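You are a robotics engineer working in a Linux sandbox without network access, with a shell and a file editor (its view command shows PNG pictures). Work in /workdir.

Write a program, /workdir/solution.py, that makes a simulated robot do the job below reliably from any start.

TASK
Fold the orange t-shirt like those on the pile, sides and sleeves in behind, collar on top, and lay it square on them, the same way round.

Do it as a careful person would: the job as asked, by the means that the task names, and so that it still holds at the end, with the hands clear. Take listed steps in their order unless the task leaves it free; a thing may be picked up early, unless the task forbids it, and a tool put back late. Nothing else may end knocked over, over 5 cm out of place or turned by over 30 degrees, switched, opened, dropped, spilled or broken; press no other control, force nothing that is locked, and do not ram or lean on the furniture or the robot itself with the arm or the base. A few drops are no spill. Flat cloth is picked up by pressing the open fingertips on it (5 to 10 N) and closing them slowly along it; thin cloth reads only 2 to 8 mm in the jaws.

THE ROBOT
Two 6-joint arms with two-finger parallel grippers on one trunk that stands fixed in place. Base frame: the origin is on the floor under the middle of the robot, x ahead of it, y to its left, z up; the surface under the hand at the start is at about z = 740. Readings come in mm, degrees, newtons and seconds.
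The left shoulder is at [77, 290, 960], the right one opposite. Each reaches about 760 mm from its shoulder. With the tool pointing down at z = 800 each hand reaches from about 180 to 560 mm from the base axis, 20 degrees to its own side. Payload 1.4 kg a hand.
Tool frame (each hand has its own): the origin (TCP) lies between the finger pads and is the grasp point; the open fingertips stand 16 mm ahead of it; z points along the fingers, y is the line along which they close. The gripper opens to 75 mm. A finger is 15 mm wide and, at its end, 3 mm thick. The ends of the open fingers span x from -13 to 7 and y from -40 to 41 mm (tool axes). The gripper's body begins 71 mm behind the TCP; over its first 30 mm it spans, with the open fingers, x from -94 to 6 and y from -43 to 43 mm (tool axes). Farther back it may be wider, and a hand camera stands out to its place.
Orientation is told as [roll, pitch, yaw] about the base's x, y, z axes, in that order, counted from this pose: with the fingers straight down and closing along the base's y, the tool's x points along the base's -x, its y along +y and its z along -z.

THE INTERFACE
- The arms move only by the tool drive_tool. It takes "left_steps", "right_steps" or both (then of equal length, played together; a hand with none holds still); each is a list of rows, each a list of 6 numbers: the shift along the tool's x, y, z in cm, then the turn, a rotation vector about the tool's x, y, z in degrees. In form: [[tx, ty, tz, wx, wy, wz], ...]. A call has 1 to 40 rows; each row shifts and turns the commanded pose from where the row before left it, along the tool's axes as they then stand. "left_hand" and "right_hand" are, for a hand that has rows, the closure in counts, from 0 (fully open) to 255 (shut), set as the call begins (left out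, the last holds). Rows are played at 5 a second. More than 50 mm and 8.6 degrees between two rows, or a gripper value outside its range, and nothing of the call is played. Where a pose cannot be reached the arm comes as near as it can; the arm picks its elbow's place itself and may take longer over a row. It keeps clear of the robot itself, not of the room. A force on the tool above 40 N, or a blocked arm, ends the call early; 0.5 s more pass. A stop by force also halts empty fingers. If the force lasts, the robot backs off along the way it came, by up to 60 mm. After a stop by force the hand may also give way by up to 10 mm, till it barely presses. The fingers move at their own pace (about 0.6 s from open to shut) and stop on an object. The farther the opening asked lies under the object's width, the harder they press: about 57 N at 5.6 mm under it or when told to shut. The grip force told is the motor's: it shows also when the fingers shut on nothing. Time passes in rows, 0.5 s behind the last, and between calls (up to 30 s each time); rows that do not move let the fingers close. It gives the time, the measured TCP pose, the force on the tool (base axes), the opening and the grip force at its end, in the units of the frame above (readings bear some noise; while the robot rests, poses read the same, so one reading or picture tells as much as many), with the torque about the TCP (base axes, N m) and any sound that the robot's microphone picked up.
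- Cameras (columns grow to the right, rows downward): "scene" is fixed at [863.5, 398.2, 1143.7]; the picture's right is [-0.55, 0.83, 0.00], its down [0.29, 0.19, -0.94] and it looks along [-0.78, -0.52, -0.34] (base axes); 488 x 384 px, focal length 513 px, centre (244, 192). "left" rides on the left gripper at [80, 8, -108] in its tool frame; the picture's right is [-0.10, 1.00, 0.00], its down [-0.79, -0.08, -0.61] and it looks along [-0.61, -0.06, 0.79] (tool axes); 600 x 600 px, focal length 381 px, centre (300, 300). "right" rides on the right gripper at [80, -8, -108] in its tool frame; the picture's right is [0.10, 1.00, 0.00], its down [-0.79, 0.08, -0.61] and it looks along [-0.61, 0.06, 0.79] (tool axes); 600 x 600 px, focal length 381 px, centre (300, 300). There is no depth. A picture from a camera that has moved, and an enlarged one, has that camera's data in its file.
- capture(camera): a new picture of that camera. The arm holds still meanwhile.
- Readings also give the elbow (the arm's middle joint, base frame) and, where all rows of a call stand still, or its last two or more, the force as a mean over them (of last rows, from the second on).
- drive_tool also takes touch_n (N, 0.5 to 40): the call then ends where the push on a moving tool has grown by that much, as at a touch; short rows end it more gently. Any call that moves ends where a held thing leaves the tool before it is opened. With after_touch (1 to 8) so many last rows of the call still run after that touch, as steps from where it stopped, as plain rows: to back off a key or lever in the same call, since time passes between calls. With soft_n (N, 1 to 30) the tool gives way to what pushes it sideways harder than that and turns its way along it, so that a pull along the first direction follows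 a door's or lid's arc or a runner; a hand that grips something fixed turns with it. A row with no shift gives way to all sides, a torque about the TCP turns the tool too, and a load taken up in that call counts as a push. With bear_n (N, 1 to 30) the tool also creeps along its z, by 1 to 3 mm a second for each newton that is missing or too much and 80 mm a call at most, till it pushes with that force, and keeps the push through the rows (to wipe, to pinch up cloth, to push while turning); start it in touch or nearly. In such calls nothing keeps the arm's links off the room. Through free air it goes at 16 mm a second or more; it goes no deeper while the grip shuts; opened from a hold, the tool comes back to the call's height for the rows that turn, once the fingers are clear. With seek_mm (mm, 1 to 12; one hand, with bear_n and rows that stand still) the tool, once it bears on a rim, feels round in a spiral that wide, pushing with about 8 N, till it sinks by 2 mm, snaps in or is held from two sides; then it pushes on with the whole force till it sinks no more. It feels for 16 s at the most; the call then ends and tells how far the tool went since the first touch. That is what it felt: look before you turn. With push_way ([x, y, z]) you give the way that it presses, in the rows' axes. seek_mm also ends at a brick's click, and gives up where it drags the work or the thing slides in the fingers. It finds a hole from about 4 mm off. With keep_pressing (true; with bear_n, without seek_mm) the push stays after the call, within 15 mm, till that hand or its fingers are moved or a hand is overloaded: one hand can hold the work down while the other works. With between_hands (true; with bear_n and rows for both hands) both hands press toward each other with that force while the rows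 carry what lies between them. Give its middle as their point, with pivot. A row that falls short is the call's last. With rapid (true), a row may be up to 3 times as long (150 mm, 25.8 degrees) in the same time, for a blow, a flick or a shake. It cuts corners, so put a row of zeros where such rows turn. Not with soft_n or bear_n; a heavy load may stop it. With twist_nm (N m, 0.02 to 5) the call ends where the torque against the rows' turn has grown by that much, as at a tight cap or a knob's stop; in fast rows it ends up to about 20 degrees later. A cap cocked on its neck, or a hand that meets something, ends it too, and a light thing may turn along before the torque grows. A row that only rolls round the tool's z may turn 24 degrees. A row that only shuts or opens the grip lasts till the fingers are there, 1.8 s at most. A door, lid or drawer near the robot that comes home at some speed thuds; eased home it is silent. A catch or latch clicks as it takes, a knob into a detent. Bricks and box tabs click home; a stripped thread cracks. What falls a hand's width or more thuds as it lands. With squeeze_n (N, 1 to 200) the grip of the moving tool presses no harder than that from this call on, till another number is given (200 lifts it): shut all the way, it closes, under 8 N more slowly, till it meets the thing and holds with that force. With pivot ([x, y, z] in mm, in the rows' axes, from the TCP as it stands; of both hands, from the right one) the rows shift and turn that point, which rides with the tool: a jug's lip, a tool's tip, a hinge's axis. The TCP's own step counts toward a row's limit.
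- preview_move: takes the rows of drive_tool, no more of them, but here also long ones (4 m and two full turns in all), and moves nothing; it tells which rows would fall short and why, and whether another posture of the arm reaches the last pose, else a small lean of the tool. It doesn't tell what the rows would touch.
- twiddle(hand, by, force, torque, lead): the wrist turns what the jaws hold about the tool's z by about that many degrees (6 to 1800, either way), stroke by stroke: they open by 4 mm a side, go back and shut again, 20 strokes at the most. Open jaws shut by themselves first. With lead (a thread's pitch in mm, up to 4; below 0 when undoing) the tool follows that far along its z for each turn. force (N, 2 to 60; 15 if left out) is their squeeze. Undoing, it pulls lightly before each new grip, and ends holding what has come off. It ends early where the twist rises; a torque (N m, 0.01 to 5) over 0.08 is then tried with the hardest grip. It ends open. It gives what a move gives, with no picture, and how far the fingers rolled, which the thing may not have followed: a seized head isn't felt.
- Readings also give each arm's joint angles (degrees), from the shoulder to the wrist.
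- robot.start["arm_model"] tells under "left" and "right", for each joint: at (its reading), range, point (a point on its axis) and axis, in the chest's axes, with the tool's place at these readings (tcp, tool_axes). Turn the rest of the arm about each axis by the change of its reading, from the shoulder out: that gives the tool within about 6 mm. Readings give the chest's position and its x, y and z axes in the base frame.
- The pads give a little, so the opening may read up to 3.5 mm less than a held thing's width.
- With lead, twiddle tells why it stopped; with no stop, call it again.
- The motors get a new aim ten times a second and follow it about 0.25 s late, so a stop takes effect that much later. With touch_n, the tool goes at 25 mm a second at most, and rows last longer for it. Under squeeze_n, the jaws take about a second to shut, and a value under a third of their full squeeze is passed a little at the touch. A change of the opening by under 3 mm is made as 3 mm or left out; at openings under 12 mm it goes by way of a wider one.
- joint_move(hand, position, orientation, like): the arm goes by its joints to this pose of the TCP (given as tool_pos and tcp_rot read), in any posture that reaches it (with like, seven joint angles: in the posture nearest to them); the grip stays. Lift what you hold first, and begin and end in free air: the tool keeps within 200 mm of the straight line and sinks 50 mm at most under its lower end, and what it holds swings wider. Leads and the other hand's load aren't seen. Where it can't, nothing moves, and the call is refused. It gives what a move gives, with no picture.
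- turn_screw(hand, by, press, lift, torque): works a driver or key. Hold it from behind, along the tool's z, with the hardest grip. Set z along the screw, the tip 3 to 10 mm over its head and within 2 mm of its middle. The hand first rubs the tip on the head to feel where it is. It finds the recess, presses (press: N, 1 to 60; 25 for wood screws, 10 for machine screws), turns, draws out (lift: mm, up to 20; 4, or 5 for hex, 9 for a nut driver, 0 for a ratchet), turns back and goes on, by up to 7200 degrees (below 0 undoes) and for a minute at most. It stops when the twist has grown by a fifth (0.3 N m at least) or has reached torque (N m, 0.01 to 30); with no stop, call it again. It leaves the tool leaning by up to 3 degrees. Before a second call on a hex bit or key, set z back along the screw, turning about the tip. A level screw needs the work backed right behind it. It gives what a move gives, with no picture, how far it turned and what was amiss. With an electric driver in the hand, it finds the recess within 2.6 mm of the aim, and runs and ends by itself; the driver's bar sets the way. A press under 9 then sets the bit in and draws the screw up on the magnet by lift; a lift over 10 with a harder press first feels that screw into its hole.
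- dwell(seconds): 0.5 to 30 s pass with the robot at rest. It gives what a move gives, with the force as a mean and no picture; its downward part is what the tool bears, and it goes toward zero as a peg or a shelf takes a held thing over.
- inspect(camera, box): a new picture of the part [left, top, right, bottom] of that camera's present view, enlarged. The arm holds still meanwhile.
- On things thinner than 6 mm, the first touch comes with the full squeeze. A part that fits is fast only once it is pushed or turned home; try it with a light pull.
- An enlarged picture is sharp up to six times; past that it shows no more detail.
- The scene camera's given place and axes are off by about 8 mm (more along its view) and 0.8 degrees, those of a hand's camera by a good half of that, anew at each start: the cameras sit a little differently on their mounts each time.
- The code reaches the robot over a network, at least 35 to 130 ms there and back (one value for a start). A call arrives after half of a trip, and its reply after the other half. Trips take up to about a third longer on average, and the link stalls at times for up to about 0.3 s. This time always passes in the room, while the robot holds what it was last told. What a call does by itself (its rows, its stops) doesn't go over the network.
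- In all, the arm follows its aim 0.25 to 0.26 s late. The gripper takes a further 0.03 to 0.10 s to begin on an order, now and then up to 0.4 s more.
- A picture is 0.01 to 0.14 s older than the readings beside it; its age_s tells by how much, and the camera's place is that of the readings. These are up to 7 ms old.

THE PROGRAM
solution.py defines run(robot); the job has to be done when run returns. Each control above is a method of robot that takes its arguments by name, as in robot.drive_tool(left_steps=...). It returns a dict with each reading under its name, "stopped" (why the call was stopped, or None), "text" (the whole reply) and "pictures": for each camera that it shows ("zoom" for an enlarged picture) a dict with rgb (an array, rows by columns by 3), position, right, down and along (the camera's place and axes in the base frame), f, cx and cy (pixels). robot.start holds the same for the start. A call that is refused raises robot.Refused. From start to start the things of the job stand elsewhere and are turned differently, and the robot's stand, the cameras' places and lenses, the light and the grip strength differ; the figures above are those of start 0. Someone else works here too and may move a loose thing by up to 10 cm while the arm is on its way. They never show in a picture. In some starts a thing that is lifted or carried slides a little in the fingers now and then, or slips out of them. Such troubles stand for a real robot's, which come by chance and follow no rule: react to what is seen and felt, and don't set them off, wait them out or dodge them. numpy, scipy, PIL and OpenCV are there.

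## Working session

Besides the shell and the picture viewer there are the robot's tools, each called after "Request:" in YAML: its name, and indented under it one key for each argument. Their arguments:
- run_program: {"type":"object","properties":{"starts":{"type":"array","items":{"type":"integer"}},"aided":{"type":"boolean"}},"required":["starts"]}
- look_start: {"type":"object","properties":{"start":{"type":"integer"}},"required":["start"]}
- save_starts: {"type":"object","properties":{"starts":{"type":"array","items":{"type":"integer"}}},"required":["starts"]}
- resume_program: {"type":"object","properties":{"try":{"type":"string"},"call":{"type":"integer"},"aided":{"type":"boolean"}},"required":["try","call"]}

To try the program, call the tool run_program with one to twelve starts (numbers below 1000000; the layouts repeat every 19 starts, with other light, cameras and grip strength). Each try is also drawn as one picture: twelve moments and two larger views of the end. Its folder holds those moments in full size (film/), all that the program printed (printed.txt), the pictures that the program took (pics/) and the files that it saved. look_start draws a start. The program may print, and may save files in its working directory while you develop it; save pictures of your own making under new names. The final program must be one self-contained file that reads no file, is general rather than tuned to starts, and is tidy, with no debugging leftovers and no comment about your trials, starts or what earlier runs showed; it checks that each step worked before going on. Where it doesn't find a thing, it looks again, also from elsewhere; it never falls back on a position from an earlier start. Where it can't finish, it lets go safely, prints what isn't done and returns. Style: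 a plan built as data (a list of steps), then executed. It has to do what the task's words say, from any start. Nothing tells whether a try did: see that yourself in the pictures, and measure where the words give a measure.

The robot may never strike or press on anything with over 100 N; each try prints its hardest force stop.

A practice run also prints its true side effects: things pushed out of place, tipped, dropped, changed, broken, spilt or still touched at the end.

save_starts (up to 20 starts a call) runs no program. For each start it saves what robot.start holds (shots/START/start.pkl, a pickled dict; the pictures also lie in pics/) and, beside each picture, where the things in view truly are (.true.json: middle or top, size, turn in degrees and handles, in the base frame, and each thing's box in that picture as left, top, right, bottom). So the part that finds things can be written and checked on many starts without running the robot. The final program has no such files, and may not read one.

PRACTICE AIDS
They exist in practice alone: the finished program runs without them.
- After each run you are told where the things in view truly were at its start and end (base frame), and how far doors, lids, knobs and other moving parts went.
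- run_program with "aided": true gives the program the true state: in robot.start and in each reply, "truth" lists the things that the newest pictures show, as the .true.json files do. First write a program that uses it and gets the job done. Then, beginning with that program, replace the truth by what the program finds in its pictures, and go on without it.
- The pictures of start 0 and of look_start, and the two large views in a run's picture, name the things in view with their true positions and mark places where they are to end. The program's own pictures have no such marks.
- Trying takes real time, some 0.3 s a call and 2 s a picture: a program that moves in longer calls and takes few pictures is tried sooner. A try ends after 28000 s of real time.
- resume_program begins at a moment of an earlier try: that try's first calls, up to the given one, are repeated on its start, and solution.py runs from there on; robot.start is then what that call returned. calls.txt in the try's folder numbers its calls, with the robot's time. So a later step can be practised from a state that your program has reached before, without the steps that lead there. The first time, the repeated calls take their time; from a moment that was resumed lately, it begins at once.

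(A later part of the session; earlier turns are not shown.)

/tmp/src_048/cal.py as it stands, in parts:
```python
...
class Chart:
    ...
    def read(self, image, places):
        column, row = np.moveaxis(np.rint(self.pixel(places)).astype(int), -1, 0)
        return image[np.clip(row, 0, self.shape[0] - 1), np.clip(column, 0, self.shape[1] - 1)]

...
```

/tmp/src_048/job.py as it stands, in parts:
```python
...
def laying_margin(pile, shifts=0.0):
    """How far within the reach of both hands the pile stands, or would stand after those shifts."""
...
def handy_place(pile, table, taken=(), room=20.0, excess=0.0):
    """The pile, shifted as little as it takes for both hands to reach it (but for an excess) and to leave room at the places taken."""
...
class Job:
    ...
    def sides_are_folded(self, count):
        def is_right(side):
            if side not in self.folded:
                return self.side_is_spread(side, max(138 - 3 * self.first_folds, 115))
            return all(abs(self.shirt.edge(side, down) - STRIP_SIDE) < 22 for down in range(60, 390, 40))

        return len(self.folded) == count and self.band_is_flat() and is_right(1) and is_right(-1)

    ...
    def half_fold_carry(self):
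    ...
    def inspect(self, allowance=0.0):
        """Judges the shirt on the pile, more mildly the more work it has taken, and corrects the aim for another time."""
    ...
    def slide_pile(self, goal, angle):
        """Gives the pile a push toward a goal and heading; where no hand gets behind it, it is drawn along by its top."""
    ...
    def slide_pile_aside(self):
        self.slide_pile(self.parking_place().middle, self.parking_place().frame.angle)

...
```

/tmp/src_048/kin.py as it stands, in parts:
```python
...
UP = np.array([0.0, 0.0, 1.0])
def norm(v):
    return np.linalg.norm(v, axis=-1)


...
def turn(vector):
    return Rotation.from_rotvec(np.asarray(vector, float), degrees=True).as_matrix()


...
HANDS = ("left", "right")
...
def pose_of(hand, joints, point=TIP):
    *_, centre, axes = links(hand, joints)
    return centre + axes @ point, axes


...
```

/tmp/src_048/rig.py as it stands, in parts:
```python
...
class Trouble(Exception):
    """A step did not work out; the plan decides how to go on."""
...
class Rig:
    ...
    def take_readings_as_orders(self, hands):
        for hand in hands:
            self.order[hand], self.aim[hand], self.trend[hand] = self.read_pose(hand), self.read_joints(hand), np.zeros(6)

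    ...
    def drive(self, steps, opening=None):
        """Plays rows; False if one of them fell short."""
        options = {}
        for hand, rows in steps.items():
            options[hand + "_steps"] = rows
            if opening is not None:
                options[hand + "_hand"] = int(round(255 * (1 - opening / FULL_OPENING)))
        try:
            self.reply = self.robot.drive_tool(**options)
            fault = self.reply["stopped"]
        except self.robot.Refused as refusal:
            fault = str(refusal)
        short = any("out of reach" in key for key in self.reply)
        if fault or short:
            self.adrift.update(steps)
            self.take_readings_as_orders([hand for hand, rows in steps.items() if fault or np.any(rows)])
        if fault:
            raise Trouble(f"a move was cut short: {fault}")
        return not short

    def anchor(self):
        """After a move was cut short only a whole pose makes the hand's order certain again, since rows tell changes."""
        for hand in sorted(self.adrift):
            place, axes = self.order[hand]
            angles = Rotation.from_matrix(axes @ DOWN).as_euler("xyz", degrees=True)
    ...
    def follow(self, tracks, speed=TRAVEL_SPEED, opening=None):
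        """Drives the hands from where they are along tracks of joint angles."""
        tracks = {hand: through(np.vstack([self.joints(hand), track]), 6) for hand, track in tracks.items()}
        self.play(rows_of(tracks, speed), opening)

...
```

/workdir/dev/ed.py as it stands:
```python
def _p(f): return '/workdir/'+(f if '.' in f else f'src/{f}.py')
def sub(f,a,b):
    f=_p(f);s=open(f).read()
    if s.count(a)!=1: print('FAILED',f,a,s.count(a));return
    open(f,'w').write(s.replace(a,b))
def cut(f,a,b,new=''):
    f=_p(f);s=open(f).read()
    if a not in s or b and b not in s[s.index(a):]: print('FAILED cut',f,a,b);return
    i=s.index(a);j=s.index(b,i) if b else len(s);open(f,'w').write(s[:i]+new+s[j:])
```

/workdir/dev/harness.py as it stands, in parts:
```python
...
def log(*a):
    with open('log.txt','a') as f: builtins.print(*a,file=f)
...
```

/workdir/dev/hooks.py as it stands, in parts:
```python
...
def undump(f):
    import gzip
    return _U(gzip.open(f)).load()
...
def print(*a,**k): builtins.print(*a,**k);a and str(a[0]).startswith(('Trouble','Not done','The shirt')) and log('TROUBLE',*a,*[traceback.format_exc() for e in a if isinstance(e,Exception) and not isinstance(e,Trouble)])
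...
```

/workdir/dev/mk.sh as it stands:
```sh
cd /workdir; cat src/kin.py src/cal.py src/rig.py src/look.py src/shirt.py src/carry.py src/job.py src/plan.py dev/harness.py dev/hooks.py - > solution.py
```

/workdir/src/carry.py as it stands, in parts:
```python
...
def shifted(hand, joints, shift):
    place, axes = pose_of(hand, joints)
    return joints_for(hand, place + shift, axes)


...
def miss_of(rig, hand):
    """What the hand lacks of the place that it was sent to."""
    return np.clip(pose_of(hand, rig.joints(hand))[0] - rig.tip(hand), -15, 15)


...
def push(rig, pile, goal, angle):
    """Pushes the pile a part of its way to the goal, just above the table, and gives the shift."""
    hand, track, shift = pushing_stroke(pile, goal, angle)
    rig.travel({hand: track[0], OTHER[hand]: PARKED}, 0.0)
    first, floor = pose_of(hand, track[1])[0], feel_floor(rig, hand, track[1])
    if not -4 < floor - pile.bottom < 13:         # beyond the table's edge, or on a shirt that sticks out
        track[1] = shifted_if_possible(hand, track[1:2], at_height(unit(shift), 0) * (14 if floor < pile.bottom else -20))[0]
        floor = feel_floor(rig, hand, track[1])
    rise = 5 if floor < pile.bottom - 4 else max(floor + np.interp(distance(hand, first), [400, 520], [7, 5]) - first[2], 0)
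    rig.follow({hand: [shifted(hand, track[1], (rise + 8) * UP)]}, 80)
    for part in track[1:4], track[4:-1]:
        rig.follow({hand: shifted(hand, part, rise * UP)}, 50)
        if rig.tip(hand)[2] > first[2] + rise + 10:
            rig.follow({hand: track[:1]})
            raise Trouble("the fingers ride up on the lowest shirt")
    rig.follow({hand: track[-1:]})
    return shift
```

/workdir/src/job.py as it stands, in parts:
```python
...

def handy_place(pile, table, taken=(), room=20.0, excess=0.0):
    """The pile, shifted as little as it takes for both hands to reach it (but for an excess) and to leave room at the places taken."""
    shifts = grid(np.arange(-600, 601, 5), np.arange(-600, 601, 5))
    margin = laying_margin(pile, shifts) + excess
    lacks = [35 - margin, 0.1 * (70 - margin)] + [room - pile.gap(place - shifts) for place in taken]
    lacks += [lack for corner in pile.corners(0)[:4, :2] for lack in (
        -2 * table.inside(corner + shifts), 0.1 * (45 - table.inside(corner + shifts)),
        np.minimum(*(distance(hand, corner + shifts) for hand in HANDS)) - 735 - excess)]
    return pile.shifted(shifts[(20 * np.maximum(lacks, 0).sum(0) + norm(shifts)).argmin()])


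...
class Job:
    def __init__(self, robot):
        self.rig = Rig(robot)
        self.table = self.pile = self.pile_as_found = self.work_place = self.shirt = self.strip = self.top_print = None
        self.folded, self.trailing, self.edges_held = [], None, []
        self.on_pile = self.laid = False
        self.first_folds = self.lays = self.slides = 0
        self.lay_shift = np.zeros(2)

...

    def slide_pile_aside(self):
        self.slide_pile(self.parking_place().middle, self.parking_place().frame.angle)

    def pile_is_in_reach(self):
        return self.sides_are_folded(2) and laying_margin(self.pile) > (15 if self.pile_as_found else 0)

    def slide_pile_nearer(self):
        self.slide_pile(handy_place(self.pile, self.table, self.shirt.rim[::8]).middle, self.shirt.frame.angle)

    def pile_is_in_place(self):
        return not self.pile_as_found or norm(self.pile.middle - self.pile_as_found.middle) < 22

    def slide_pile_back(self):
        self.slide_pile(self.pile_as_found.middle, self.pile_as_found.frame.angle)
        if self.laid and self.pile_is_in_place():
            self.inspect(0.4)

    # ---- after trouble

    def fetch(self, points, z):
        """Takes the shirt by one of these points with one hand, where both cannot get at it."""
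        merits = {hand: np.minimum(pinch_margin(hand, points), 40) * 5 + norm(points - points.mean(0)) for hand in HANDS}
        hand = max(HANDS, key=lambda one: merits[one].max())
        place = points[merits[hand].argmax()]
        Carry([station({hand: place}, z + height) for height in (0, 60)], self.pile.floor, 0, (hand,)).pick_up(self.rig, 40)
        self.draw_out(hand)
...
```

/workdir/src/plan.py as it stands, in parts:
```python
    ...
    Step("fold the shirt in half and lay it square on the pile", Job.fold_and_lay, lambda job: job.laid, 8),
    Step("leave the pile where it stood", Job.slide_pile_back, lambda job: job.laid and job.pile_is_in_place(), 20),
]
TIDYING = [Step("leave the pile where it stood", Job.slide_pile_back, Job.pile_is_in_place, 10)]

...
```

```bash
cd /workdir; cat > /tmp/e.py <<'EOF'
exec(open('dev/ed.py').read())
sub('rig','''        if fault or short:
            self.adrift.update(steps)
            self.take_readings_as_orders([hand for hand, rows in steps.items() if fault or np.any(rows)])
        if fault:
            raise Trouble(f"a move was cut short: {fault}")
''','''        if fault:
            self.adrift.update(HANDS)
            self.take_readings_as_orders(HANDS)
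            raise Trouble(f"a move was cut short: {fault}")
        if short:
            self.adrift.update(steps)
            self.take_readings_as_orders([hand for hand, rows in steps.items() if np.any(rows)])
''')
sub('carry','''    rig.follow({hand: [shifted(hand, track[1], (rise + 8) * UP)]}, 80)
    for part in track[1:4], track[4:-1]:
        rig.follow({hand: shifted(hand, part, rise * UP)}, 50)
''','''    sag = miss_of(rig, hand)[2]
    rig.follow({hand: [shifted(hand, track[1], (rise + sag + 8) * UP)]}, 80)
    for part in track[1:4], track[4:-1]:
        rig.follow({hand: shifted(hand, part, (rise + sag) * UP)}, 50)
''')
sub('job','room=20.0','room=45.0')
sub('job','''        self.on_pile = self.laid = False
        self.first_folds = self.lays = self.slides = 0
''','''        self.on_pile = self.laid = self.parked = False
        self.first_folds = self.lays = self.slides = self.slides_back = 0
''')
sub('job','''    def slide_pile_aside(self):
''','''    def slide_pile_aside(self):
        self.parked = True
''')
sub('job','''self.sides_are_folded(2) and laying_margin(self.pile) >''','''self.sides_are_folded(2) and not self.parked and laying_margin(self.pile) >''')
sub('job','''self.shirt.rim[::8]).middle, self.shirt.frame.angle)
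''','''self.shirt.rim[::8]).middle, self.shirt.frame.angle)
        self.parked = False
''')
cut('job','    def pile_is_in_place(self):','    # ---- after trouble','''    def pile_offset(self):
        return norm(self.pile.middle - self.pile_as_found.middle) if self.pile_as_found else 0.0

    def pile_is_in_place(self):
        return self.pile_offset() < min(16 + 2 * self.slides_back, 36)

    def slide_pile_back(self):
        """Gives the pile a push homeward; the shirt on it is judged again at the end, and where the push gains nothing."""
        before = self.pile_offset()
        self.slides_back += 1
        self.slide_pile(self.pile_as_found.middle, self.pile_as_found.frame.angle)
        if self.laid and (self.pile_is_in_place() or self.pile_offset() > before - 3):
            self.inspect(0.4)

''')
sub('plan','job.pile_is_in_place(), 20)','job.pile_is_in_place(), 16)')
sub('plan','Job.pile_is_in_place, 10)','Job.pile_is_in_place, 7)')
EOF
python3 /tmp/e.py; sh dev/mk.sh </dev/null; python3 - <<'EOF'
import glob,re,numpy as np
for d in sorted(glob.glob('/workdir/runs/04[6-7]_*')):
    L=open(d+'/log.txt').read().split('\n')
    for i,l in enumerate(L):
        if l.startswith('GOAL'):
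            rows=[]
            for m in L[i+2:i+16]:
                if m.count('|')!=1: break
                g=[np.array(list(map(float,x.split()))) for x in re.findall(r'\[([^\]]*)\]',m)]
                rows.append((m[m.index('|')+2],g[0],g[1],g[2],'stopped' in m))
            if len(rows)<5 or rows[1][1][2]>765 or rows[0][1][2]<765 or rows[2][1][2]<765: continue
            print(f"({rows[0][2][2]:.0f},{rows[2][2][2]:.0f}>{rows[4][2][2]:.0f})",end=' ')
EOF
cat > dev/t66.py <<'EOF'
from fake import *
import sys
np.set_printoptions(precision=2)
for run,call,room in (('047_start1163',155,45),('047_start1163',155,20),('046_start1144',115,60)):
    job=undump(f'/workdir/runs/{run}/state_{call}.pkl')[0];job.lay_shift=np.zeros(2)
    p=job.pile=handy_place(job.pile,job.table,job.shirt.rim[::8],room);c=job.half_fold_carry();print(run,room,c.cost)
    t=c.tracks['right']
    for i,s in zip(c.marks,c.stations):
        ax=turn([0,0,90-s[3]])@pose_of('right',t[i])[1];print('  ',t[i].round().astype(int),'z',ax[:,2],'y',ax[:,1])
EOF
cd dev; python3 t66.py
```

```text
(1,3>4) (0,2>-2) (0,1>-3) (-1,0>0) (-2,0>-3) (-1,0>-6) (-1,3>3) (-2,3>3) (0,1>1) (-1,3>-3) (0,2>2) (-2,4>3) (0,4>3) (0,2>2) (-1,2>1) (-3,4>2) (0,2>0) (1,-1>-2) (0,2>1) (1,1>-1) (-1,7>-2) (0,2>-2) (0,1>0) (-1,4>-3) (0,-3>-1) (-2,4>-2) (4,0>-2) (-1,0>-1) (-9,-10>-11) (-10,-6>-13) (-9,-8>-13) (-8,-4>-14) (-10,-9>-13) 047_start1163 45 39.67633401600657
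   [ 31  75  48  48  61 109] z [-0.    0.5  -0.87] y [ 1.  0. -0.]
   [ 30  66  40  64  61 109] z [ 0.    0.5  -0.87] y [1. 0. 0.]
   [ 25  55  48  58  30 113] z [-0.    0.88 -0.47] y [ 1.  0. -0.]
   [ 7 66 37 -8 47 84] z [ 1.    0.05 -0.07] y [0.07 0.04 1.  ]
   [  7  67  42 -13  47  84] z [ 1.    0.05 -0.07] y [0.07 0.04 1.  ]
   [  7  70  42 -16  47  84] z [ 1.    0.05 -0.07] y [0.07 0.04 1.  ]
   [ 0 66 54 -1 32 63] z [ 0.94  0.24 -0.26] y [0.24 0.1  0.97]
   [ -4  68  46  56  46 103] z [ 0.61  0.35 -0.71] y [ 0.5  -0.87  0.  ]
   [ -4  64  55  56  60 101] z [ 0.43  0.25 -0.87] y [ 0.5  -0.87  0.  ]
047_start1163 20 36.915208539221325
   [ 37  78  30  58  62 -63] z [-0.    0.52 -0.86] y [-1.  0.  0.]
   [ 30  59  53  47  38 -64] z [ 0.    0.82 -0.57] y [-1.  0.  0.]
   [ 29  31  79  21  37 -58] z [ 0.24  0.89 -0.39] y [-0.92  0.08 -0.37]
   [ 11  60  57 -38  35 -57] z [0.94 0.32 0.1 ] y [-0.04  0.42 -0.91]
   [ 11  62  59 -41  35 -57] z [0.94 0.32 0.1 ] y [-0.04  0.42 -0.91]
   [ 11  66  58 -44  35 -58] z [0.94 0.32 0.1 ] y [-0.04  0.42 -0.91]
   [  7  49  80 -13  37 -65] z [ 0.93  0.26 -0.26] y [-0.36  0.65 -0.67]
   [ -1  63  54  37  26 -61] z [ 0.8   0.46 -0.39] y [-0.5   0.87  0.  ]
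   [ -1  62  58  44  37 -70] z [ 0.71  0.41 -0.57] y [-0.5   0.87  0.  ]
046_start1144 60 39.92682219740903
   [ 30  81  35  55  61 108] z [ 0.    0.5  -0.87] y [ 1. -0.  0.]
   [ 27  69  44  56  46 107] z [-0.    0.71 -0.71] y [ 1.  0. -0.]
   [ 25  44  69  28  37 112] z [ 0.23  0.85 -0.47] y [ 0.93 -0.05  0.36]
   [  6  69  44 -31  47  94] z [0.99 0.03 0.1 ] y [-0.11  0.03  0.99]
   [  6  71  46 -34  47  94] z [0.99 0.03 0.1 ] y [-0.11  0.03  0.99]
   [  6  70  41 -16  47  84] z [ 1.    0.04 -0.07] y [0.07 0.04 1.  ]
   [-1 66 53  0 32 63] z [ 0.94  0.22 -0.26] y [0.24 0.09 0.97]
   [ -5  72  40  60  46 101] z [ 0.61  0.35 -0.71] y [ 0.5  -0.87 -0.  ]
   [-5 66 51 58 60 99] z [ 0.43  0.25 -0.87] y [ 0.5  -0.87 -0.  ]
```

```bash
cd /workdir; grep -n "sag" src/*.py
```

```text
src/cal.py:67:    """Linear map from zero offsets, sag and play to the error of each joint's reading."""
src/carry.py:278:    sag = miss_of(rig, hand)[2]
src/carry.py:279:    rig.follow({hand: [shifted(hand, track[1], (rise + sag + 8) * UP)]}, 80)
src/carry.py:281:        rig.follow({hand: shifted(hand, part, (rise + sag) * UP)}, 50)
src/job.py:26:    sag = norm(new_places["left"] - new_places["right"]) - norm(places["left"] - places["right"])
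src/job.py:27:    stops = [(moved(places, 0, sag - 10), inward, 90, 365)] + [
```

```bash
cd /workdir; cat src/carry.py
```

```text
# ---------------------------------------------------------------- handling cloth

STIFFNESS = np.array([100.0, 100.0, 135.0, 50.0, 35.0, 35.0])      # of the joints, N m a radian
PINCH_FORCE = -6.5 * UP
LEAST_CLOTH, THIN_PINCH, ALL_LAYERS = 0.7, 2.45, 4.4              # what the jaws read with that in them
PARKED = np.array([-70.0, -22.0, 100.0, 78.0, 90.0, 0.0])
HOVER = np.array([0.0, 0.0, 55.0, 0.0, 0.0, 0.0])


def shifted(hand, joints, shift):
    place, axes = pose_of(hand, joints)
    return joints_for(hand, place + shift, axes)


def shifted_if_possible(hand, track, shift):
    other = shifted(hand, track, shift)
    return np.where(slack(other)[:, None] > 1, other, track)


def pressed(hand, joints, force):
    """The joint angles to ask for, so that the soft arm presses with that force at this pose."""
    levers = (pose_of(hand, joints + np.eye(6) * 0.1)[0] - pose_of(hand, joints)[0]) / math.radians(0.1) / 1000
    return joints + np.degrees(levers @ force / STIFFNESS)


def miss_of(rig, hand):
    """What the hand lacks of the place that it was sent to."""
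    return np.clip(pose_of(hand, rig.joints(hand))[0] - rig.tip(hand), -15, 15)


def holds_cloth(rig, hand):
    return LEAST_CLOTH < rig.width(hand) < 17.0


def check_hold(rig, hands):
    for hand in hands:
        if not holds_cloth(rig, hand):
            raise Trouble(f"the {hand} hand holds no cloth")


def press_and_shut(rig, goals, opening):
    """Presses the open fingertips on the cloth and shuts them along it."""
    rig.follow({hand: shifted(hand, joints, 24 * UP)[None] for hand, joints in goals.items()}, opening=opening)
    skid = {hand: 9.0 * pose_of(hand, joints)[1][:, 2] * [1, 1, 0] for hand, joints in goals.items()}
    aims = {hand: shifted(hand, joints, miss_of(rig, hand) * [1, 1, 0.6] - skid[hand]) for hand, joints in goals.items()}
    rig.play({hand: np.array([shifted(hand, joints, 16 * UP), shifted(hand, joints, 5 * UP),
                              pressed(hand, joints, PINCH_FORCE / 2), pressed(hand, joints, PINCH_FORCE)])
              for hand, joints in aims.items()})
    rig.set_fingers(goals, 0.0)
    rig.play({hand: np.array([aims[hand], shifted(hand, joints, 10 * UP)]) for hand, joints in goals.items()})


def pinch(rig, goals, opening, enough):
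    """Pinches the cloth up; a hand that gets too little of it tries again with its fingers farther apart."""
    press_and_shut(rig, goals, opening)
    for wider in (12, 24):
        again = {hand: joints for hand, joints in goals.items() if rig.width(hand) < enough}
        if again:
            rig.set_fingers(again, 24.0)
            press_and_shut(rig, again, min(opening + wider, FULL_OPENING))
    check_hold(rig, goals)


def pinch_margin(hand, places, yaw=None):
    """Roughly how far the places lie within the hand's reach for a pinch with about that yaw."""
    twist = 0.0 if yaw is None else np.abs(wrap(yaw - outward(hand, places), 180)) - 15
    reach = np.interp(twist, [0, 30, 45, 60, 75, 90], [665, 648, 622, 592, 548, 518])
    from_trunk = trunk_distance(at_height(places, 860.0)) - 105
    return np.minimum(reach - distance(hand, places), np.minimum(from_trunk, distance(hand, places) - 200))


def station(places, heights, care=0.0, tilt=0.0):
    """A stop on the hands' way: their middle, the line between them, how much their attitude matters, and their tilt."""
    heights = heights if isinstance(heights, dict) else dict.fromkeys(places, heights)
    ends = [at_height(places[hand], heights[hand]) for hand in HANDS if hand in places]
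    line = ends[0] - ends[-1]
    return np.r_[np.mean(ends, 0), heading(line), norm(line[:2]), line[2], care, tilt]


def abreast(middle, angle, width):
    return {hand: middle + SIDE[hand] * way(angle) * width / 2 for hand in HANDS}


class Carry:
    """The way of one or both hands through stations; without twist the fingers close across the line between them.

    It begins with a pinch at the first station, unless the hands hold on already at the joint angles `held`.
    """

    def __init__(self, stations, floor, twist=0.0, hands=HANDS, held=None):
        self.stations = stations = np.array(stations)
        stations[:, 3] = np.unwrap(stations[:, 3], period=360)
        legs = np.abs(np.diff(stations, axis=0))
        self.marks = np.r_[0, np.cumsum(np.ceil((norm(legs[:, :3]) + legs[:, 4] / 2) / 90 + legs[:, 3] / 40 + 1e-6))].astype(int)
        way_points = np.column_stack([np.interp(np.arange(self.marks[-1] + 1), self.marks, column) for column in stations.T])
        half = at_height(way(way_points[:, 3]) * way_points[:, 4:5], way_points[:, 5]) / 2
        paths = {hand: np.c_[way_points[:, :3] + SIDE[hand] * half, way_points[:, [3, 6, 7]] + [twist, 0, 0]] for hand in hands}
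        plans, trouble = [], None
        for lead_in, pinches in [({hand: paths[hand][:1] for hand in hands}, [])] if held else self.approaches(paths):
            try:
                tracks, cost = plan_tracks({hand: np.vstack([lead_in[hand], path[1:], path[-1] + HOVER])
                                            for hand, path in paths.items()}, floor, held)
            except Trouble as refusal:
                trouble = refusal
                continue
            plans.append((cost + 4 * len(pinches[1:]), tracks, pinches))
            if stations[0, 4] > 240:
                break
        if not plans:
            raise trouble
        self.cost, self.tracks, self.pinches = min(plans, key=lambda plan: plan[0])
        self.marks += self.pinches[-1][0] if self.pinches else 0
        self.at = self.marks[0] if self.pinches else -1

    @staticmethod
    def approaches(paths):
        """Waypoints up to the first station, and who pinches at which: together, or in turn."""
        yield {hand: [path[0] + HOVER, path[0]] for hand, path in paths.items()}, [(1, tuple(paths))]
        for first in paths if len(paths) == 2 else ():
            second, loose = OTHER[first], np.array([1, 1, 1, 1, 0.05, 1])
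            here, there = paths[first][0], paths[second][0]
            waiting = [there * loose + [0, SIDE[second] * aside, height, 0, 0, 0] for aside, height in ((150, 150), (150, 150), (50, 90))]
            yield ({first: [here + HOVER, here] + [here * loose + HOVER / 5] * 3,
                    second: waiting + [there + HOVER, there]}, [(1, (first,)), (4, (second,))])

    def pick_up(self, rig, opening, enough=THIN_PINCH):
        rig.travel({hand: self.tracks[hand][0] if hand in self.tracks else PARKED for hand in HANDS}, opening)
        done = 0
        for index, hands in self.pinches:
            if index > done + 1:
                rig.follow({hand: track[np.r_[done + 1:index, index - (hand in hands)]] for hand, track in self.tracks.items()})
            pinch(rig, {hand: self.tracks[hand][index] for hand in hands}, opening, enough)
            done = index

    def go_to(self, rig, stop, speed=TRAVEL_SPEED):
        rig.follow({hand: track[self.at + 1:self.marks[stop] + 1] for hand, track in self.tracks.items()}, speed)
        self.at = self.marks[stop]
        check_hold(rig, self.tracks)

    def trim(self, rig):
        """Shifts the rest of the way by what the hands lack of their places, but leaves the pull on the cloth as it is.

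        Cloth leaves the jaws the way that it was pinched, so it hangs off to the side to which they have turned since.
        """
        misses = {hand: miss_of(rig, hand) for hand in HANDS}
        line = unit(rig.tip("left") - rig.tip("right"))
        pull = line * ((misses["left"] - misses["right"]) @ line) / 2
        axes = {hand: pose_of(hand, track)[1] for hand, track in self.tracks.items()}
        sway = np.mean([axes[hand] @ -axes[hand][index, 2] for index, hands in self.pinches for hand in hands], 0) @ line
        for hand, track in self.tracks.items():
            self.tracks[hand] = shifted_if_possible(hand, track, misses[hand] - SIDE[hand] * pull - np.outer(54 * sway, line))

    def lay_down(self, rig, opening=24.0, sweep=(0.0, 0.0)):
        """Goes to the end and draws the opened fingers off the cloth; a sweep tips the pinched ridge over that way."""
        self.go_to(rig, -1)
        rig.set_fingers(self.tracks, opening)
        ways = {}
        for hand, track in self.tracks.items():
            back = -pose_of(hand, track[-2])[1][:, 2]
            shifts = np.outer([10, 28, 0], back) + np.outer([0.15, 1, 1], at_height(sweep, 0))
            ways[hand] = shifted_if_possible(hand, track[[-2, -2, -1]], shifts)
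        rig.follow(ways)


def first_carry(options, *arguments, easy=np.inf):
    """The first of several lists of stations that the arms can follow with ease, or else the easiest."""
    found, trouble = [], Trouble("there is no way to take hold of the shirt")
    for stations in options:
        try:
            found.append(Carry(stations, *arguments))
        except Trouble as refusal:
            trouble = refusal
        if found and found[-1].cost < easy:
            break
    if not found:
        raise trouble
    return min(found, key=lambda carry: carry.cost + 3 * found.index(carry))


# ---------------------------------------------------------------- sliding the pile

STROKE_ATTITUDES = grid(np.arange(-180, 180, 10), [0, 10, 18, 24, 28, 32, 37, 43, 50], np.arange(-100, 101, 25))
HAND_CORNERS = np.vstack([grid([-97, 3], [-12, 12], [-87]) * share for share in (0.2, 0.4, 0.7)]       # from the fingertips
                         + [grid([-97, -47, 3], [-43, 0, 43], [-87]), grid([50, 101], [-24, 24], [-100])])
PILE_GYRATION, PACKET_HEIGHT = 150.0, 50.0
DRAG_PRESS, DRAG_PULL = 12.0, 6.0


class OutOfReach(Trouble):
    """No hand can make a stroke."""


def stroke(points, floor, cost_of):
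    """The hand, and its joint angles from above through the points and up again, in the attitude that costs least."""
    found = []
    for hand in HANDS:
        axes = attitude(*(STROKE_ATTITUDES + [outward(hand, points.mean(0)), 0, 0]).T)
        places = np.repeat(np.vstack([points[0], points, points[-1]])[:, None], len(axes), 1)
        places[[0, -1]] += 70 * UP - 40 * axes[..., 2]
        joints, costs = joints_for(hand, places, axes), cost_of(axes)
        fits = np.flatnonzero(np.isfinite(costs) & (slack(joints) > 3.0).all(0))
        found += [(costs[k] + 60 / slack(joints[:, k]).min(), hand, joints[:, k])
                  for k in fits[has_room(hand, joints[:, fits], floor).all(0)]]
    if not found:
        raise OutOfReach("no hand can slide the pile that way")
    return min(found, key=lambda one: one[0])[1:]


def drag(rig, pile, goal):
    """Presses the shut fingers on the pile, ahead of its middle and as upright as can be, and draws it along; gives the shift."""
    shift = goal - pile.middle
    spots, onward = pile.frame.place(grid(*(np.linspace(low + 36, high - 36, 15) for low, high in pile.box))), unit(shift)
    beyond = np.maximum(np.minimum(*(distance(hand, spots) for hand in HANDS)) - 656, 0)
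    first = spots[(spots @ onward - 3 * np.abs((spots - pile.middle) @ across(onward)) - 6 * beyond).argmax()]
    hand, track = stroke(at_height(through([first, first + shift + 6 * onward], 8), pile.top), pile.floor,
                         lambda axes: 100 * norm(axes[:, :2, 2]))
    rig.travel({hand: track[0], OTHER[hand]: PARKED}, 0.0)
    rig.follow({hand: [shifted(hand, track[1], 20 * UP), track[1], pressed(hand, track[1], -DRAG_PRESS * UP)]}, 100)
    rig.follow({hand: [pressed(hand, joints, at_height(DRAG_PULL * onward, -DRAG_PRESS)) for joints in track[1:-1]]}, 50)
    rig.follow({hand: [pressed(hand, track[-2], -DRAG_PRESS * UP), shifted(hand, track[-2], 20 * UP), track[-1]]})
    return shift


def pushes(pile, goal, angle):
    """Places on the pile's edges and short shifts that take it toward a goal and heading; first those that keep it near.

    The trunk's beam would strip the top shirt off a pile that passes under it.
    """
    lack, found = goal - pile.middle, []
    face = pile.frame.place(grid(*(np.linspace(low, high, 9) for low, high in pile.box)))
    for axis, sign, slant, longest in itertools.product((0, 1), (1, -1), (0, 20), (85, 45)):
        inward = sign * pile.frame.axes[axis]
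        onward = turned(inward, np.clip(wrap(heading(lack) - heading(inward)), -slant, slant))
        shift = onward * min(lack @ onward, longest)
        turn_by = np.clip(wrap(angle - pile.frame.angle), -norm(shift) / 15, norm(shift) / 15)
        crowding = 4 * max(45 - trunk_distance(at_height(face + shift, 860.0)).min(), 0)
        for offset in np.linspace(-1, 1, 13) * (pile.size[1 - axis] / 2 - 22) if lack @ inward > 10 else ():
            lever = offset * across(inward) - inward * pile.size[axis] / 2
            skew = turn_by - math.degrees(across(lever) @ shift / PILE_GYRATION ** 2)
            cost = math.hypot(norm(lack - shift), 4 * skew) + 0.5 * norm(pile.middle + shift) + crowding
            found.append((cost, pile.middle + lever, shift))
    return [one[1:] for one in sorted(found, key=lambda one: one[0])]


def pushing_stroke(pile, goal, angle):
    """The best push that a hand can make so low, and leaning so far off, that it touches only the lowest shirt."""
    for first, shift in pushes(pile, goal, angle):
        def overhang(axes):
            corners = at_height(first, pile.bottom) + HAND_CORNERS @ axes.transpose(0, 2, 1)
            depth = np.minimum(-pile.gap(corners), pile.top + PACKET_HEIGHT - corners[..., 2]).max(1)
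            return np.where(depth < 4, np.maximum(depth, -8), np.inf)

        back = -30 * unit(shift)
        line = np.vstack([through([first + back, first + shift], 4), first + shift + back])
        with contextlib.suppress(OutOfReach):
            return *stroke(at_height(line, pile.bottom + 5), lambda _: pile.bottom, overhang), shift
    raise OutOfReach("no hand can push the pile that way")


def feel_floor(rig, hand, joints):
    """Dips the fingertips slowly past that pose, and gives the height at which they came to bear."""
    rig.follow({hand: [shifted(hand, joints, 30 * UP)]}, 120)
    rig.follow({hand: [joints, pressed(hand, shifted(hand, joints, -4 * UP), -3 * UP)]}, 30)
    floor = rig.tip(hand)[2]
    rig.follow({hand: [shifted(hand, joints, 40 * UP)]}, 100)
    return floor


def push(rig, pile, goal, angle):
    """Pushes the pile a part of its way to the goal, just above the table, and gives the shift."""
    hand, track, shift = pushing_stroke(pile, goal, angle)
    rig.travel({hand: track[0], OTHER[hand]: PARKED}, 0.0)
    first, floor = pose_of(hand, track[1])[0], feel_floor(rig, hand, track[1])
    if not -4 < floor - pile.bottom < 13:         # beyond the table's edge, or on a shirt that sticks out
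        track[1] = shifted_if_possible(hand, track[1:2], at_height(unit(shift), 0) * (14 if floor < pile.bottom else -20))[0]
        floor = feel_floor(rig, hand, track[1])
    rise = 5 if floor < pile.bottom - 4 else max(floor + np.interp(distance(hand, first), [400, 520], [7, 5]) - first[2], 0)
    sag = miss_of(rig, hand)[2]
    rig.follow({hand: [shifted(hand, track[1], (rise + sag + 8) * UP)]}, 80)
    for part in track[1:4], track[4:-1]:
        rig.follow({hand: shifted(hand, part, (rise + sag) * UP)}, 50)
        if rig.tip(hand)[2] > first[2] + rise + 10:
            rig.follow({hand: track[:1]})
            raise Trouble("the fingers ride up on the lowest shirt")
    rig.follow({hand: track[-1:]})
    return shift
```

```bash
cd /workdir; cat src/rig.py
```

```text
# ---------------------------------------------------------------- moving

class Trouble(Exception):
    """A step did not work out; the plan decides how to go on."""


ROW_TIME, ROW_TURN, TRAVEL_SPEED = 0.2, 7.4, 210.0
FRICTION_LAG = np.array([0.17, 0.55, 0.35, 0.25, 0.35, 0.35])
ARMS_GAP, LEAST_ARMS_GAP, TRUNK_GAP, FLOOR_GAP = 62.0, 50.0, 42.0, 9.0
ATTITUDES = grid(np.arange(-180, 180, 15), [-62, -45, -30, -15, 0, 8, 16, 24, 31, 38, 44, 55, 67, 80, 95, 110], [0])
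FAR_ATTITUDES = grid([-45, -30, -18, -8, 0, 8, 18, 30, 45], [62, 75, 86, 96, 106], np.arange(-88, 89, 22))
ROLLED_ATTITUDES = grid(np.arange(-180, 180, 15), [-62, -45, 55, 67, 80, 95], [-48, -24, 24, 48])
PINCH_TILT = 44.0                             # lets two hands pinch a hand's width apart
BULKY = np.r_[4:15, 18, 19]                   # the balls from the forearm on, without the fingers


def through(points, pieces=12):
    """A finely drawn polyline through the given points."""
    points = np.asarray(points, float)
    ticks = np.linspace(0, len(points) - 1, (len(points) - 1) * pieces + 1)
    return np.column_stack([np.interp(ticks, np.arange(len(points)), column) for column in points.T])


def rows_of(tracks, speed):
    """Resamples finely drawn joint tracks into rows that all hands play together."""
    span = 0.0
    for hand, track in tracks.items():
        place, axes = pose_of(hand, track, TCP)
        turned = norm(turn_of(axes[:-1].transpose(0, 2, 1) @ axes[1:]))
        span = np.maximum(span, np.maximum(norm(np.diff(place, axis=0)) / (speed * ROW_TIME), turned / ROW_TURN))
    clock = np.r_[0.0, np.cumsum(span + 1e-6)]
    ticks = np.linspace(0, clock[-1], math.ceil(clock[-1]) + 1)[1:]
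    return {hand: np.column_stack([np.interp(ticks, clock, q) for q in track.T]) for hand, track in tracks.items()}


def twists_of(hand, choices, tilt):
    """How far each attitude twists the ridge of cloth in the jaws, with the hand one way round and the other."""
    if not tilt:
        return [np.abs(wrap(choices[:, 0] + flip)) for flip in (0, 180)]
    level, rise = way(tilt - PINCH_TILT)
    wanted = np.array([-SIDE[hand] * level, 0.0, rise]) @ attitude(*choices.T)[..., ::2]
    return [np.degrees(np.arccos(np.clip(wanted @ way(angle), -1, 1))) for angle in (180 - PINCH_TILT, PINCH_TILT - 14)]


def has_room(hand, joints, floor):
    """Whether the arm keeps clear of the trunk and of what lies below it."""
    spheres = balls(hand, joints)[..., BULKY, :]
    return ((spheres[..., 2] - BALL_RADII[BULKY] - floor(spheres)).min(-1) > FLOOR_GAP) & (trunk_gap(hand, joints) > TRUNK_GAP)


class Postures:
    """The ways in which a hand can reach a waypoint, with their costs for the hand one way round and the other.

    A waypoint is x, y, z, the heading of the ridge of cloth in the jaws, how much that matters, and the fingers'
    wanted tilt along the ridge toward the other hand (0 leaves it free).
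    """

    def __init__(self, hand, waypoint, floor):
        ridge, care, tilt = waypoint[3:]
        far = FAR_ATTITUDES[(FAR_ATTITUDES[:, 2] == 0) | (tilt > 0)] + [outward(hand, waypoint) - ridge, 0, 0]
        choices = [ATTITUDES] + [far] * int(distance(hand, waypoint) > 600)
        if tilt > PINCH_TILT:
            choices.append(ROLLED_ATTITUDES[np.min(twists_of(hand, ROLLED_ATTITUDES, tilt), 0) < 20])
        choices = np.vstack(choices)
        joints = joints_for(hand, waypoint[:3], attitude(*(choices + [ridge, 0, 0]).T))
        fits = np.flatnonzero(slack(joints) > 4.0)
        fits = fits[has_room(hand, joints[fits], floor)]
        if not len(fits):
            raise Trouble(f"the {hand} hand cannot reach {np.round(waypoint[:3])}")
        self.joints = joints[fits]
        self.spheres = balls(hand, self.joints)[:, 2:].astype(np.float32)
        strain = 0.1 * (choices[fits, 1] / 45) ** 2 + np.abs(choices[fits, 2]) / 200 + 0.5 / slack(self.joints)
        self.costs = [strain + care * ((twist / 45) ** 2 + 2000 * (twist > 100)) for twist in twists_of(hand, choices[fits], tilt)]

    def gaps(self, other):
        apart = cdist(self.spheres.reshape(-1, 3), other.spheres.transpose(1, 0, 2).reshape(-1, 3))
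        apart = (apart.reshape(self.spheres.shape[:2] + (-1,)) - WIDE_RADII[2:, None]).min(1)
        return (apart.reshape(len(apart), -1, len(other.joints)) - WIDE_RADII[2:, None]).min(1)

    def steps_from(self, other):
        return (cdist(self.joints, other.joints, "sqeuclidean") / 45 ** 2).astype(np.float32)


def plan_tracks(paths, floor, start=None):
    """The cheapest joint tracks along the hands' waypoints that keep the arms apart, and their cost."""
    options = [[Postures(hand, waypoint, floor) for waypoint in path] for hand, path in paths.items()]
    for hand, line in zip(paths if start else (), options):
        line[0].costs = [cost + (norm(line[0].joints - start[hand]) / 20) ** 2 for cost in line[0].costs]
    gaps = [both[0].gaps(both[1]) if len(both) == 2 else ARMS_GAP for both in zip(*options)]
    crowding = [np.maximum(0, ARMS_GAP - gap) ** 2 / 12 + np.float32(100) * (gap < LEAST_ARMS_GAP) for gap in gaps]
    steps = [[line[k].steps_from(line[k - 1]) for k in range(1, len(line))] for line in options]
    best = None
    for flips in np.ndindex((2,) * len(paths)):
        totals = []
        for k, both in enumerate(zip(*options)):
            total = totals[-1] if k else 0.0
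            if k and len(both) == 1:
                total = (steps[0][k - 1] + total).min(1)
            elif k:
                rows, columns = (np.argsort(total.min(axis))[:40] for axis in (1, 0))
                total = (steps[0][k - 1][:, rows, None] + total[np.ix_(rows, columns)]).min(1)
                total = (total[:, :, None] + steps[1][k - 1].T[columns]).min(1)
            totals.append(total + crowding[k] + sum(np.ix_(*(one.costs[flip] for one, flip in zip(both, flips)))))
        if best is None or totals[-1].min() < best[-1].min():
            best = totals
    if best[-1].min() > 100:
        raise Trouble("the hands would wring the cloth or meet each other")
    picks = []
    for k in reversed(range(len(best))):
        onward = sum(np.ix_(*(line[k][pick] for line, pick in zip(steps, picks[0])))) if picks else 0.0
        picks.insert(0, np.unravel_index((best[k] + onward).argmin(), best[k].shape))
    tracks = {hand: np.array([one.joints[pick[i]] for one, pick in zip(options[i], picks)]) for i, hand in enumerate(paths)}
    if len(tracks) == 2 and arms_gap({hand: through(track, 3) for hand, track in tracks.items()}).min() < LEAST_ARMS_GAP:
        raise Trouble("the arms would be in each other's way")
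    return tracks, best[-1].min()


class Rig:
    """The robot, moved in calibrated coordinates."""

    def __init__(self, robot):
        self.robot, self.reply = robot, robot.start
        self.calibration = Calibration()
        self.order, self.aim, self.trend, self.adrift = {}, {}, {}, set()
        self.take_readings_as_orders(HANDS)

    @property
    def table_z(self):
        return self.calibration.table_z

    def read_pose(self, hand):
        axes = Rotation.from_euler("xyz", self.reply[hand + "_tcp_rot"], degrees=True).as_matrix() @ DOWN
        return np.array(self.reply[hand + "_tool_pos"], float), axes

    def read_joints(self, hand):
        return joints_for(hand, *self.read_pose(hand), TCP)

    def corrected(self, hand, joints):
        return joints + self.calibration.joint_error(hand, joints)

    def joints(self, hand):
        """The true joint angles that the hand was last sent to."""
        return self.corrected(hand, self.aim[hand])

    def held(self, hands):
        return {hand: self.joints(hand) for hand in hands}

    def tip(self, hand):
        return pose_of(hand, self.corrected(hand, self.read_joints(hand)))[0]

    def width(self, hand):
        return self.reply[hand + "_gripper_width"]

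    def force(self, hand):
        return np.array(self.reply.get(hand + "_mean force", self.reply[hand + "_ft_force"]), float)

    def take_readings_as_orders(self, hands):
        for hand in hands:
            self.order[hand], self.aim[hand], self.trend[hand] = self.read_pose(hand), self.read_joints(hand), np.zeros(6)

    def step_to(self, hand, joints):
        """The row that takes the hand's order to true joint angles, ahead of friction."""
        error = self.calibration.joint_error
        aim = joints - error(hand, joints - error(hand, joints))
        self.trend[hand], self.aim[hand] = np.clip(self.trend[hand] + aim - self.aim[hand], -1, 1), aim
        place, axes = self.order[hand]
        goal = pose_of(hand, np.clip(aim + FRICTION_LAG * self.trend[hand], LOW, HIGH), TCP)
        shift, turned = axes.T @ (goal[0] - place), turn_of(axes.T @ goal[1])
        share = 1 / max(1, norm(shift) / 49.8, norm(turned) / 8.55)
        self.order[hand] = place + axes @ shift * share, axes @ turn(turned * share)
        return (np.r_[shift / 10, turned] * share).tolist()

    def drive(self, steps, opening=None):
        """Plays rows; False if one of them fell short."""
        options = {}
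        for hand, rows in steps.items():
            options[hand + "_steps"] = rows
            if opening is not None:
                options[hand + "_hand"] = int(round(255 * (1 - opening / FULL_OPENING)))
        try:
            self.reply = self.robot.drive_tool(**options)
            fault = self.reply["stopped"]
        except self.robot.Refused as refusal:
            fault = str(refusal)
        short = any("out of reach" in key for key in self.reply)
        if fault:
            self.adrift.update(HANDS)
            self.take_readings_as_orders(HANDS)
            raise Trouble(f"a move was cut short: {fault}")
        if short:
            self.adrift.update(steps)
            self.take_readings_as_orders([hand for hand, rows in steps.items() if np.any(rows)])
        return not short

    def anchor(self):
        """After a move was cut short only a whole pose makes the hand's order certain again, since rows tell changes."""
        for hand in sorted(self.adrift):
            place, axes = self.order[hand]
            angles = Rotation.from_matrix(axes @ DOWN).as_euler("xyz", degrees=True)
            with contextlib.suppress(self.robot.Refused):
                self.reply = self.robot.joint_move(hand=hand, position=place.tolist(), orientation=angles.tolist(),
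                                                   like=list(self.reply[hand + "_joint angles"]))
                self.adrift.remove(hand)

    def play(self, rows, opening=None):
        """Drives the hands through rows of joint angles, going on past a row that falls a little short."""
        count, first, shortfalls = len(next(iter(rows.values()))), 0, 0
        while first < count:
            batch = {hand: joints[first:first + 40] for hand, joints in rows.items()}
            if self.drive({hand: [self.step_to(hand, q) for q in batch[hand]] for hand in rows}, opening):
                first += 40
                continue
            shortfalls += 1
            first += 1 + sum(norm(batch[hand] - self.joints(hand)) for hand in rows).argmin()
            if shortfalls > 5:
                raise Trouble("the arms cannot follow their way")

    def follow(self, tracks, speed=TRAVEL_SPEED, opening=None):
        """Drives the hands from where they are along tracks of joint angles."""
        tracks = {hand: through(np.vstack([self.joints(hand), track]), 6) for hand, track in tracks.items()}
        self.play(rows_of(tracks, speed), opening)

    def travel(self, goals, opening=None):
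        """Takes empty hands to joint angles, keeping clear of each other, the trunk and the cloth."""
        now = {hand: self.joints(hand) for hand in HANDS}
        end = {hand: goals.get(hand, now[hand]) for hand in HANDS}
        best = None
        for detours in grid(range(4), range(4)).astype(int):
            tracks, gaps = {}, []
            for hand, detour in zip(HANDS, detours):
                middle = (now[hand] + end[hand]) / 2
                middle += ([0] * 6, [0, -12, -5, 0, 0, 0], [-18, -14, 0, 0, 0, 0], [-40, -25, 5, 0, 0, 0])[detour]
                tracks[hand] = through([now[hand], middle, end[hand]])
                low = (balls(hand, tracks[hand])[..., 2] - BALL_RADII).min(1)
                gaps += [trunk_gap(hand, tracks[hand]), 35.0 + low - min(low[0], low[-1], self.table_z + 110)]
            gaps.append(arms_gap(tracks) - 30.0)
            fault = sum(max(0.0, min(30.0, gap[0], gap[-1]) - gap.min()) for gap in gaps)
            if best is None or fault + detours.sum() < best[0]:
                best = fault + detours.sum(), tracks
            if best[0] < 1:
                break
        self.play(rows_of(best[1], TRAVEL_SPEED), opening)

    def set_fingers(self, hands, opening):
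        self.drive({hand: [[0.0] * 6] for hand in hands}, opening)

    def shot_of(self, hand, picture):
        shot = Shot(hand, picture, self.read_joints(hand))
        shot.hide_balls(balls(OTHER[hand], self.read_joints(OTHER[hand])), BALL_RADII + 8)
        self.calibration.add(shot, self.width(hand) > FULL_OPENING - 1)
        return shot

    def shoot(self, hand):
        return self.shot_of(hand, self.robot.capture(camera=hand)["pictures"][hand])
```

```bash
cd /workdir; python3 - <<'E'
exec(open('dev/ed.py').read())
sub('carry','    sag = miss_of(rig, hand)[2]\n','    sag = miss_of(rig, hand)[2] - 2.0             # a rising hand trails by that much\n')
E
cat src/{kin,cal,rig,look,shirt,carry,job,plan}.py > solution.py; python3 -c "import solution"; diff /tmp/clean_048.py solution.py; wc solution.py; python3 -m pyflakes solution.py 2>&1 | head; cp solution.py /tmp/clean_049.py; cp -r src /tmp/src_049
```

```text
655,657d654
<         if fault or short:
<             self.adrift.update(steps)
<             self.take_readings_as_orders([hand for hand, rows in steps.items() if fault or np.any(rows)])
658a656,657
>             self.adrift.update(HANDS)
>             self.take_readings_as_orders(HANDS)
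659a659,661
>         if short:
>             self.adrift.update(steps)
>             self.take_readings_as_orders([hand for hand, rows in steps.items() if np.any(rows)])
1292c1294,1297
<     """Places on the pile's edges and short shifts that take it toward a goal and heading; first those that keep it near."""
---
>     """Places on the pile's edges and short shifts that take it toward a goal and heading; first those that keep it near.
> 
>     The trunk's beam would strip the top shirt off a pile that passes under it.
>     """
1293a1299
>     face = pile.frame.place(grid(*(np.linspace(low, high, 9) for low, high in pile.box)))
1298a1305
>         crowding = 4 * max(45 - trunk_distance(at_height(face + shift, 860.0)).min(), 0)
1302c1309,1310
<             found.append((math.hypot(norm(lack - shift), 4 * skew) + 0.5 * norm(pile.middle + shift), pile.middle + lever, shift))
---
>             cost = math.hypot(norm(lack - shift), 4 * skew) + 0.5 * norm(pile.middle + shift) + crowding
>             found.append((cost, pile.middle + lever, shift))
1339c1347,1348
<     rig.follow({hand: [shifted(hand, track[1], (rise + 8) * UP)]}, 80)
---
>     sag = miss_of(rig, hand)[2] - 2.0             # a rising hand trails by that much
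>     rig.follow({hand: [shifted(hand, track[1], (rise + sag + 8) * UP)]}, 80)
1341c1350
<         rig.follow({hand: shifted(hand, part, rise * UP)}, 50)
---
>         rig.follow({hand: shifted(hand, part, (rise + sag) * UP)}, 50)
1418c1427
< def handy_place(pile, table, taken=(), room=20.0, excess=0.0):
---
> def handy_place(pile, table, taken=(), room=45.0, excess=0.0):
1551,1552c1560,1561
<         self.on_pile = self.laid = False
<         self.first_folds = self.lays = self.slides = 0
---
>         self.on_pile = self.laid = self.parked = False
>         self.first_folds = self.lays = self.slides = self.slides_back = 0
1886a1896
>         self.parked = True
1890c1900
<         return self.sides_are_folded(2) and laying_margin(self.pile) > (15 if self.pile_as_found else 0)
---
>         return self.sides_are_folded(2) and not self.parked and laying_margin(self.pile) > (15 if self.pile_as_found else 0)
1893a1904,1907
>         self.parked = False
> 
>     def pile_offset(self):
>         return norm(self.pile.middle - self.pile_as_found.middle) if self.pile_as_found else 0.0
1896c1910
<         return not self.pile_as_found or norm(self.pile.middle - self.pile_as_found.middle) < 22
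---
>         return self.pile_offset() < min(16 + 2 * self.slides_back, 36)
1898a1913,1915
>         """Gives the pile a push homeward; the shirt on it is judged again at the end, and where the push gains nothing."""
>         before = self.pile_offset()
>         self.slides_back += 1
1900c1917
<         if self.laid and self.pile_is_in_place():
---
>         if self.laid and (self.pile_is_in_place() or self.pile_offset() > before - 3):
1962c1979
<     Step("leave the pile where it stood", Job.slide_pile_back, lambda job: job.laid and job.pile_is_in_place(), 20),
---
>     Step("leave the pile where it stood", Job.slide_pile_back, lambda job: job.laid and job.pile_is_in_place(), 16),
1964c1981
< TIDYING = [Step("leave the pile where it stood", Job.slide_pile_back, Job.pile_is_in_place, 10)]
---
> TIDYING = [Step("leave the pile where it stood", Job.slide_pile_back, Job.pile_is_in_place, 7)]
  1999  11975 100694 solution.py
python3.13: No module named pyflakes
```

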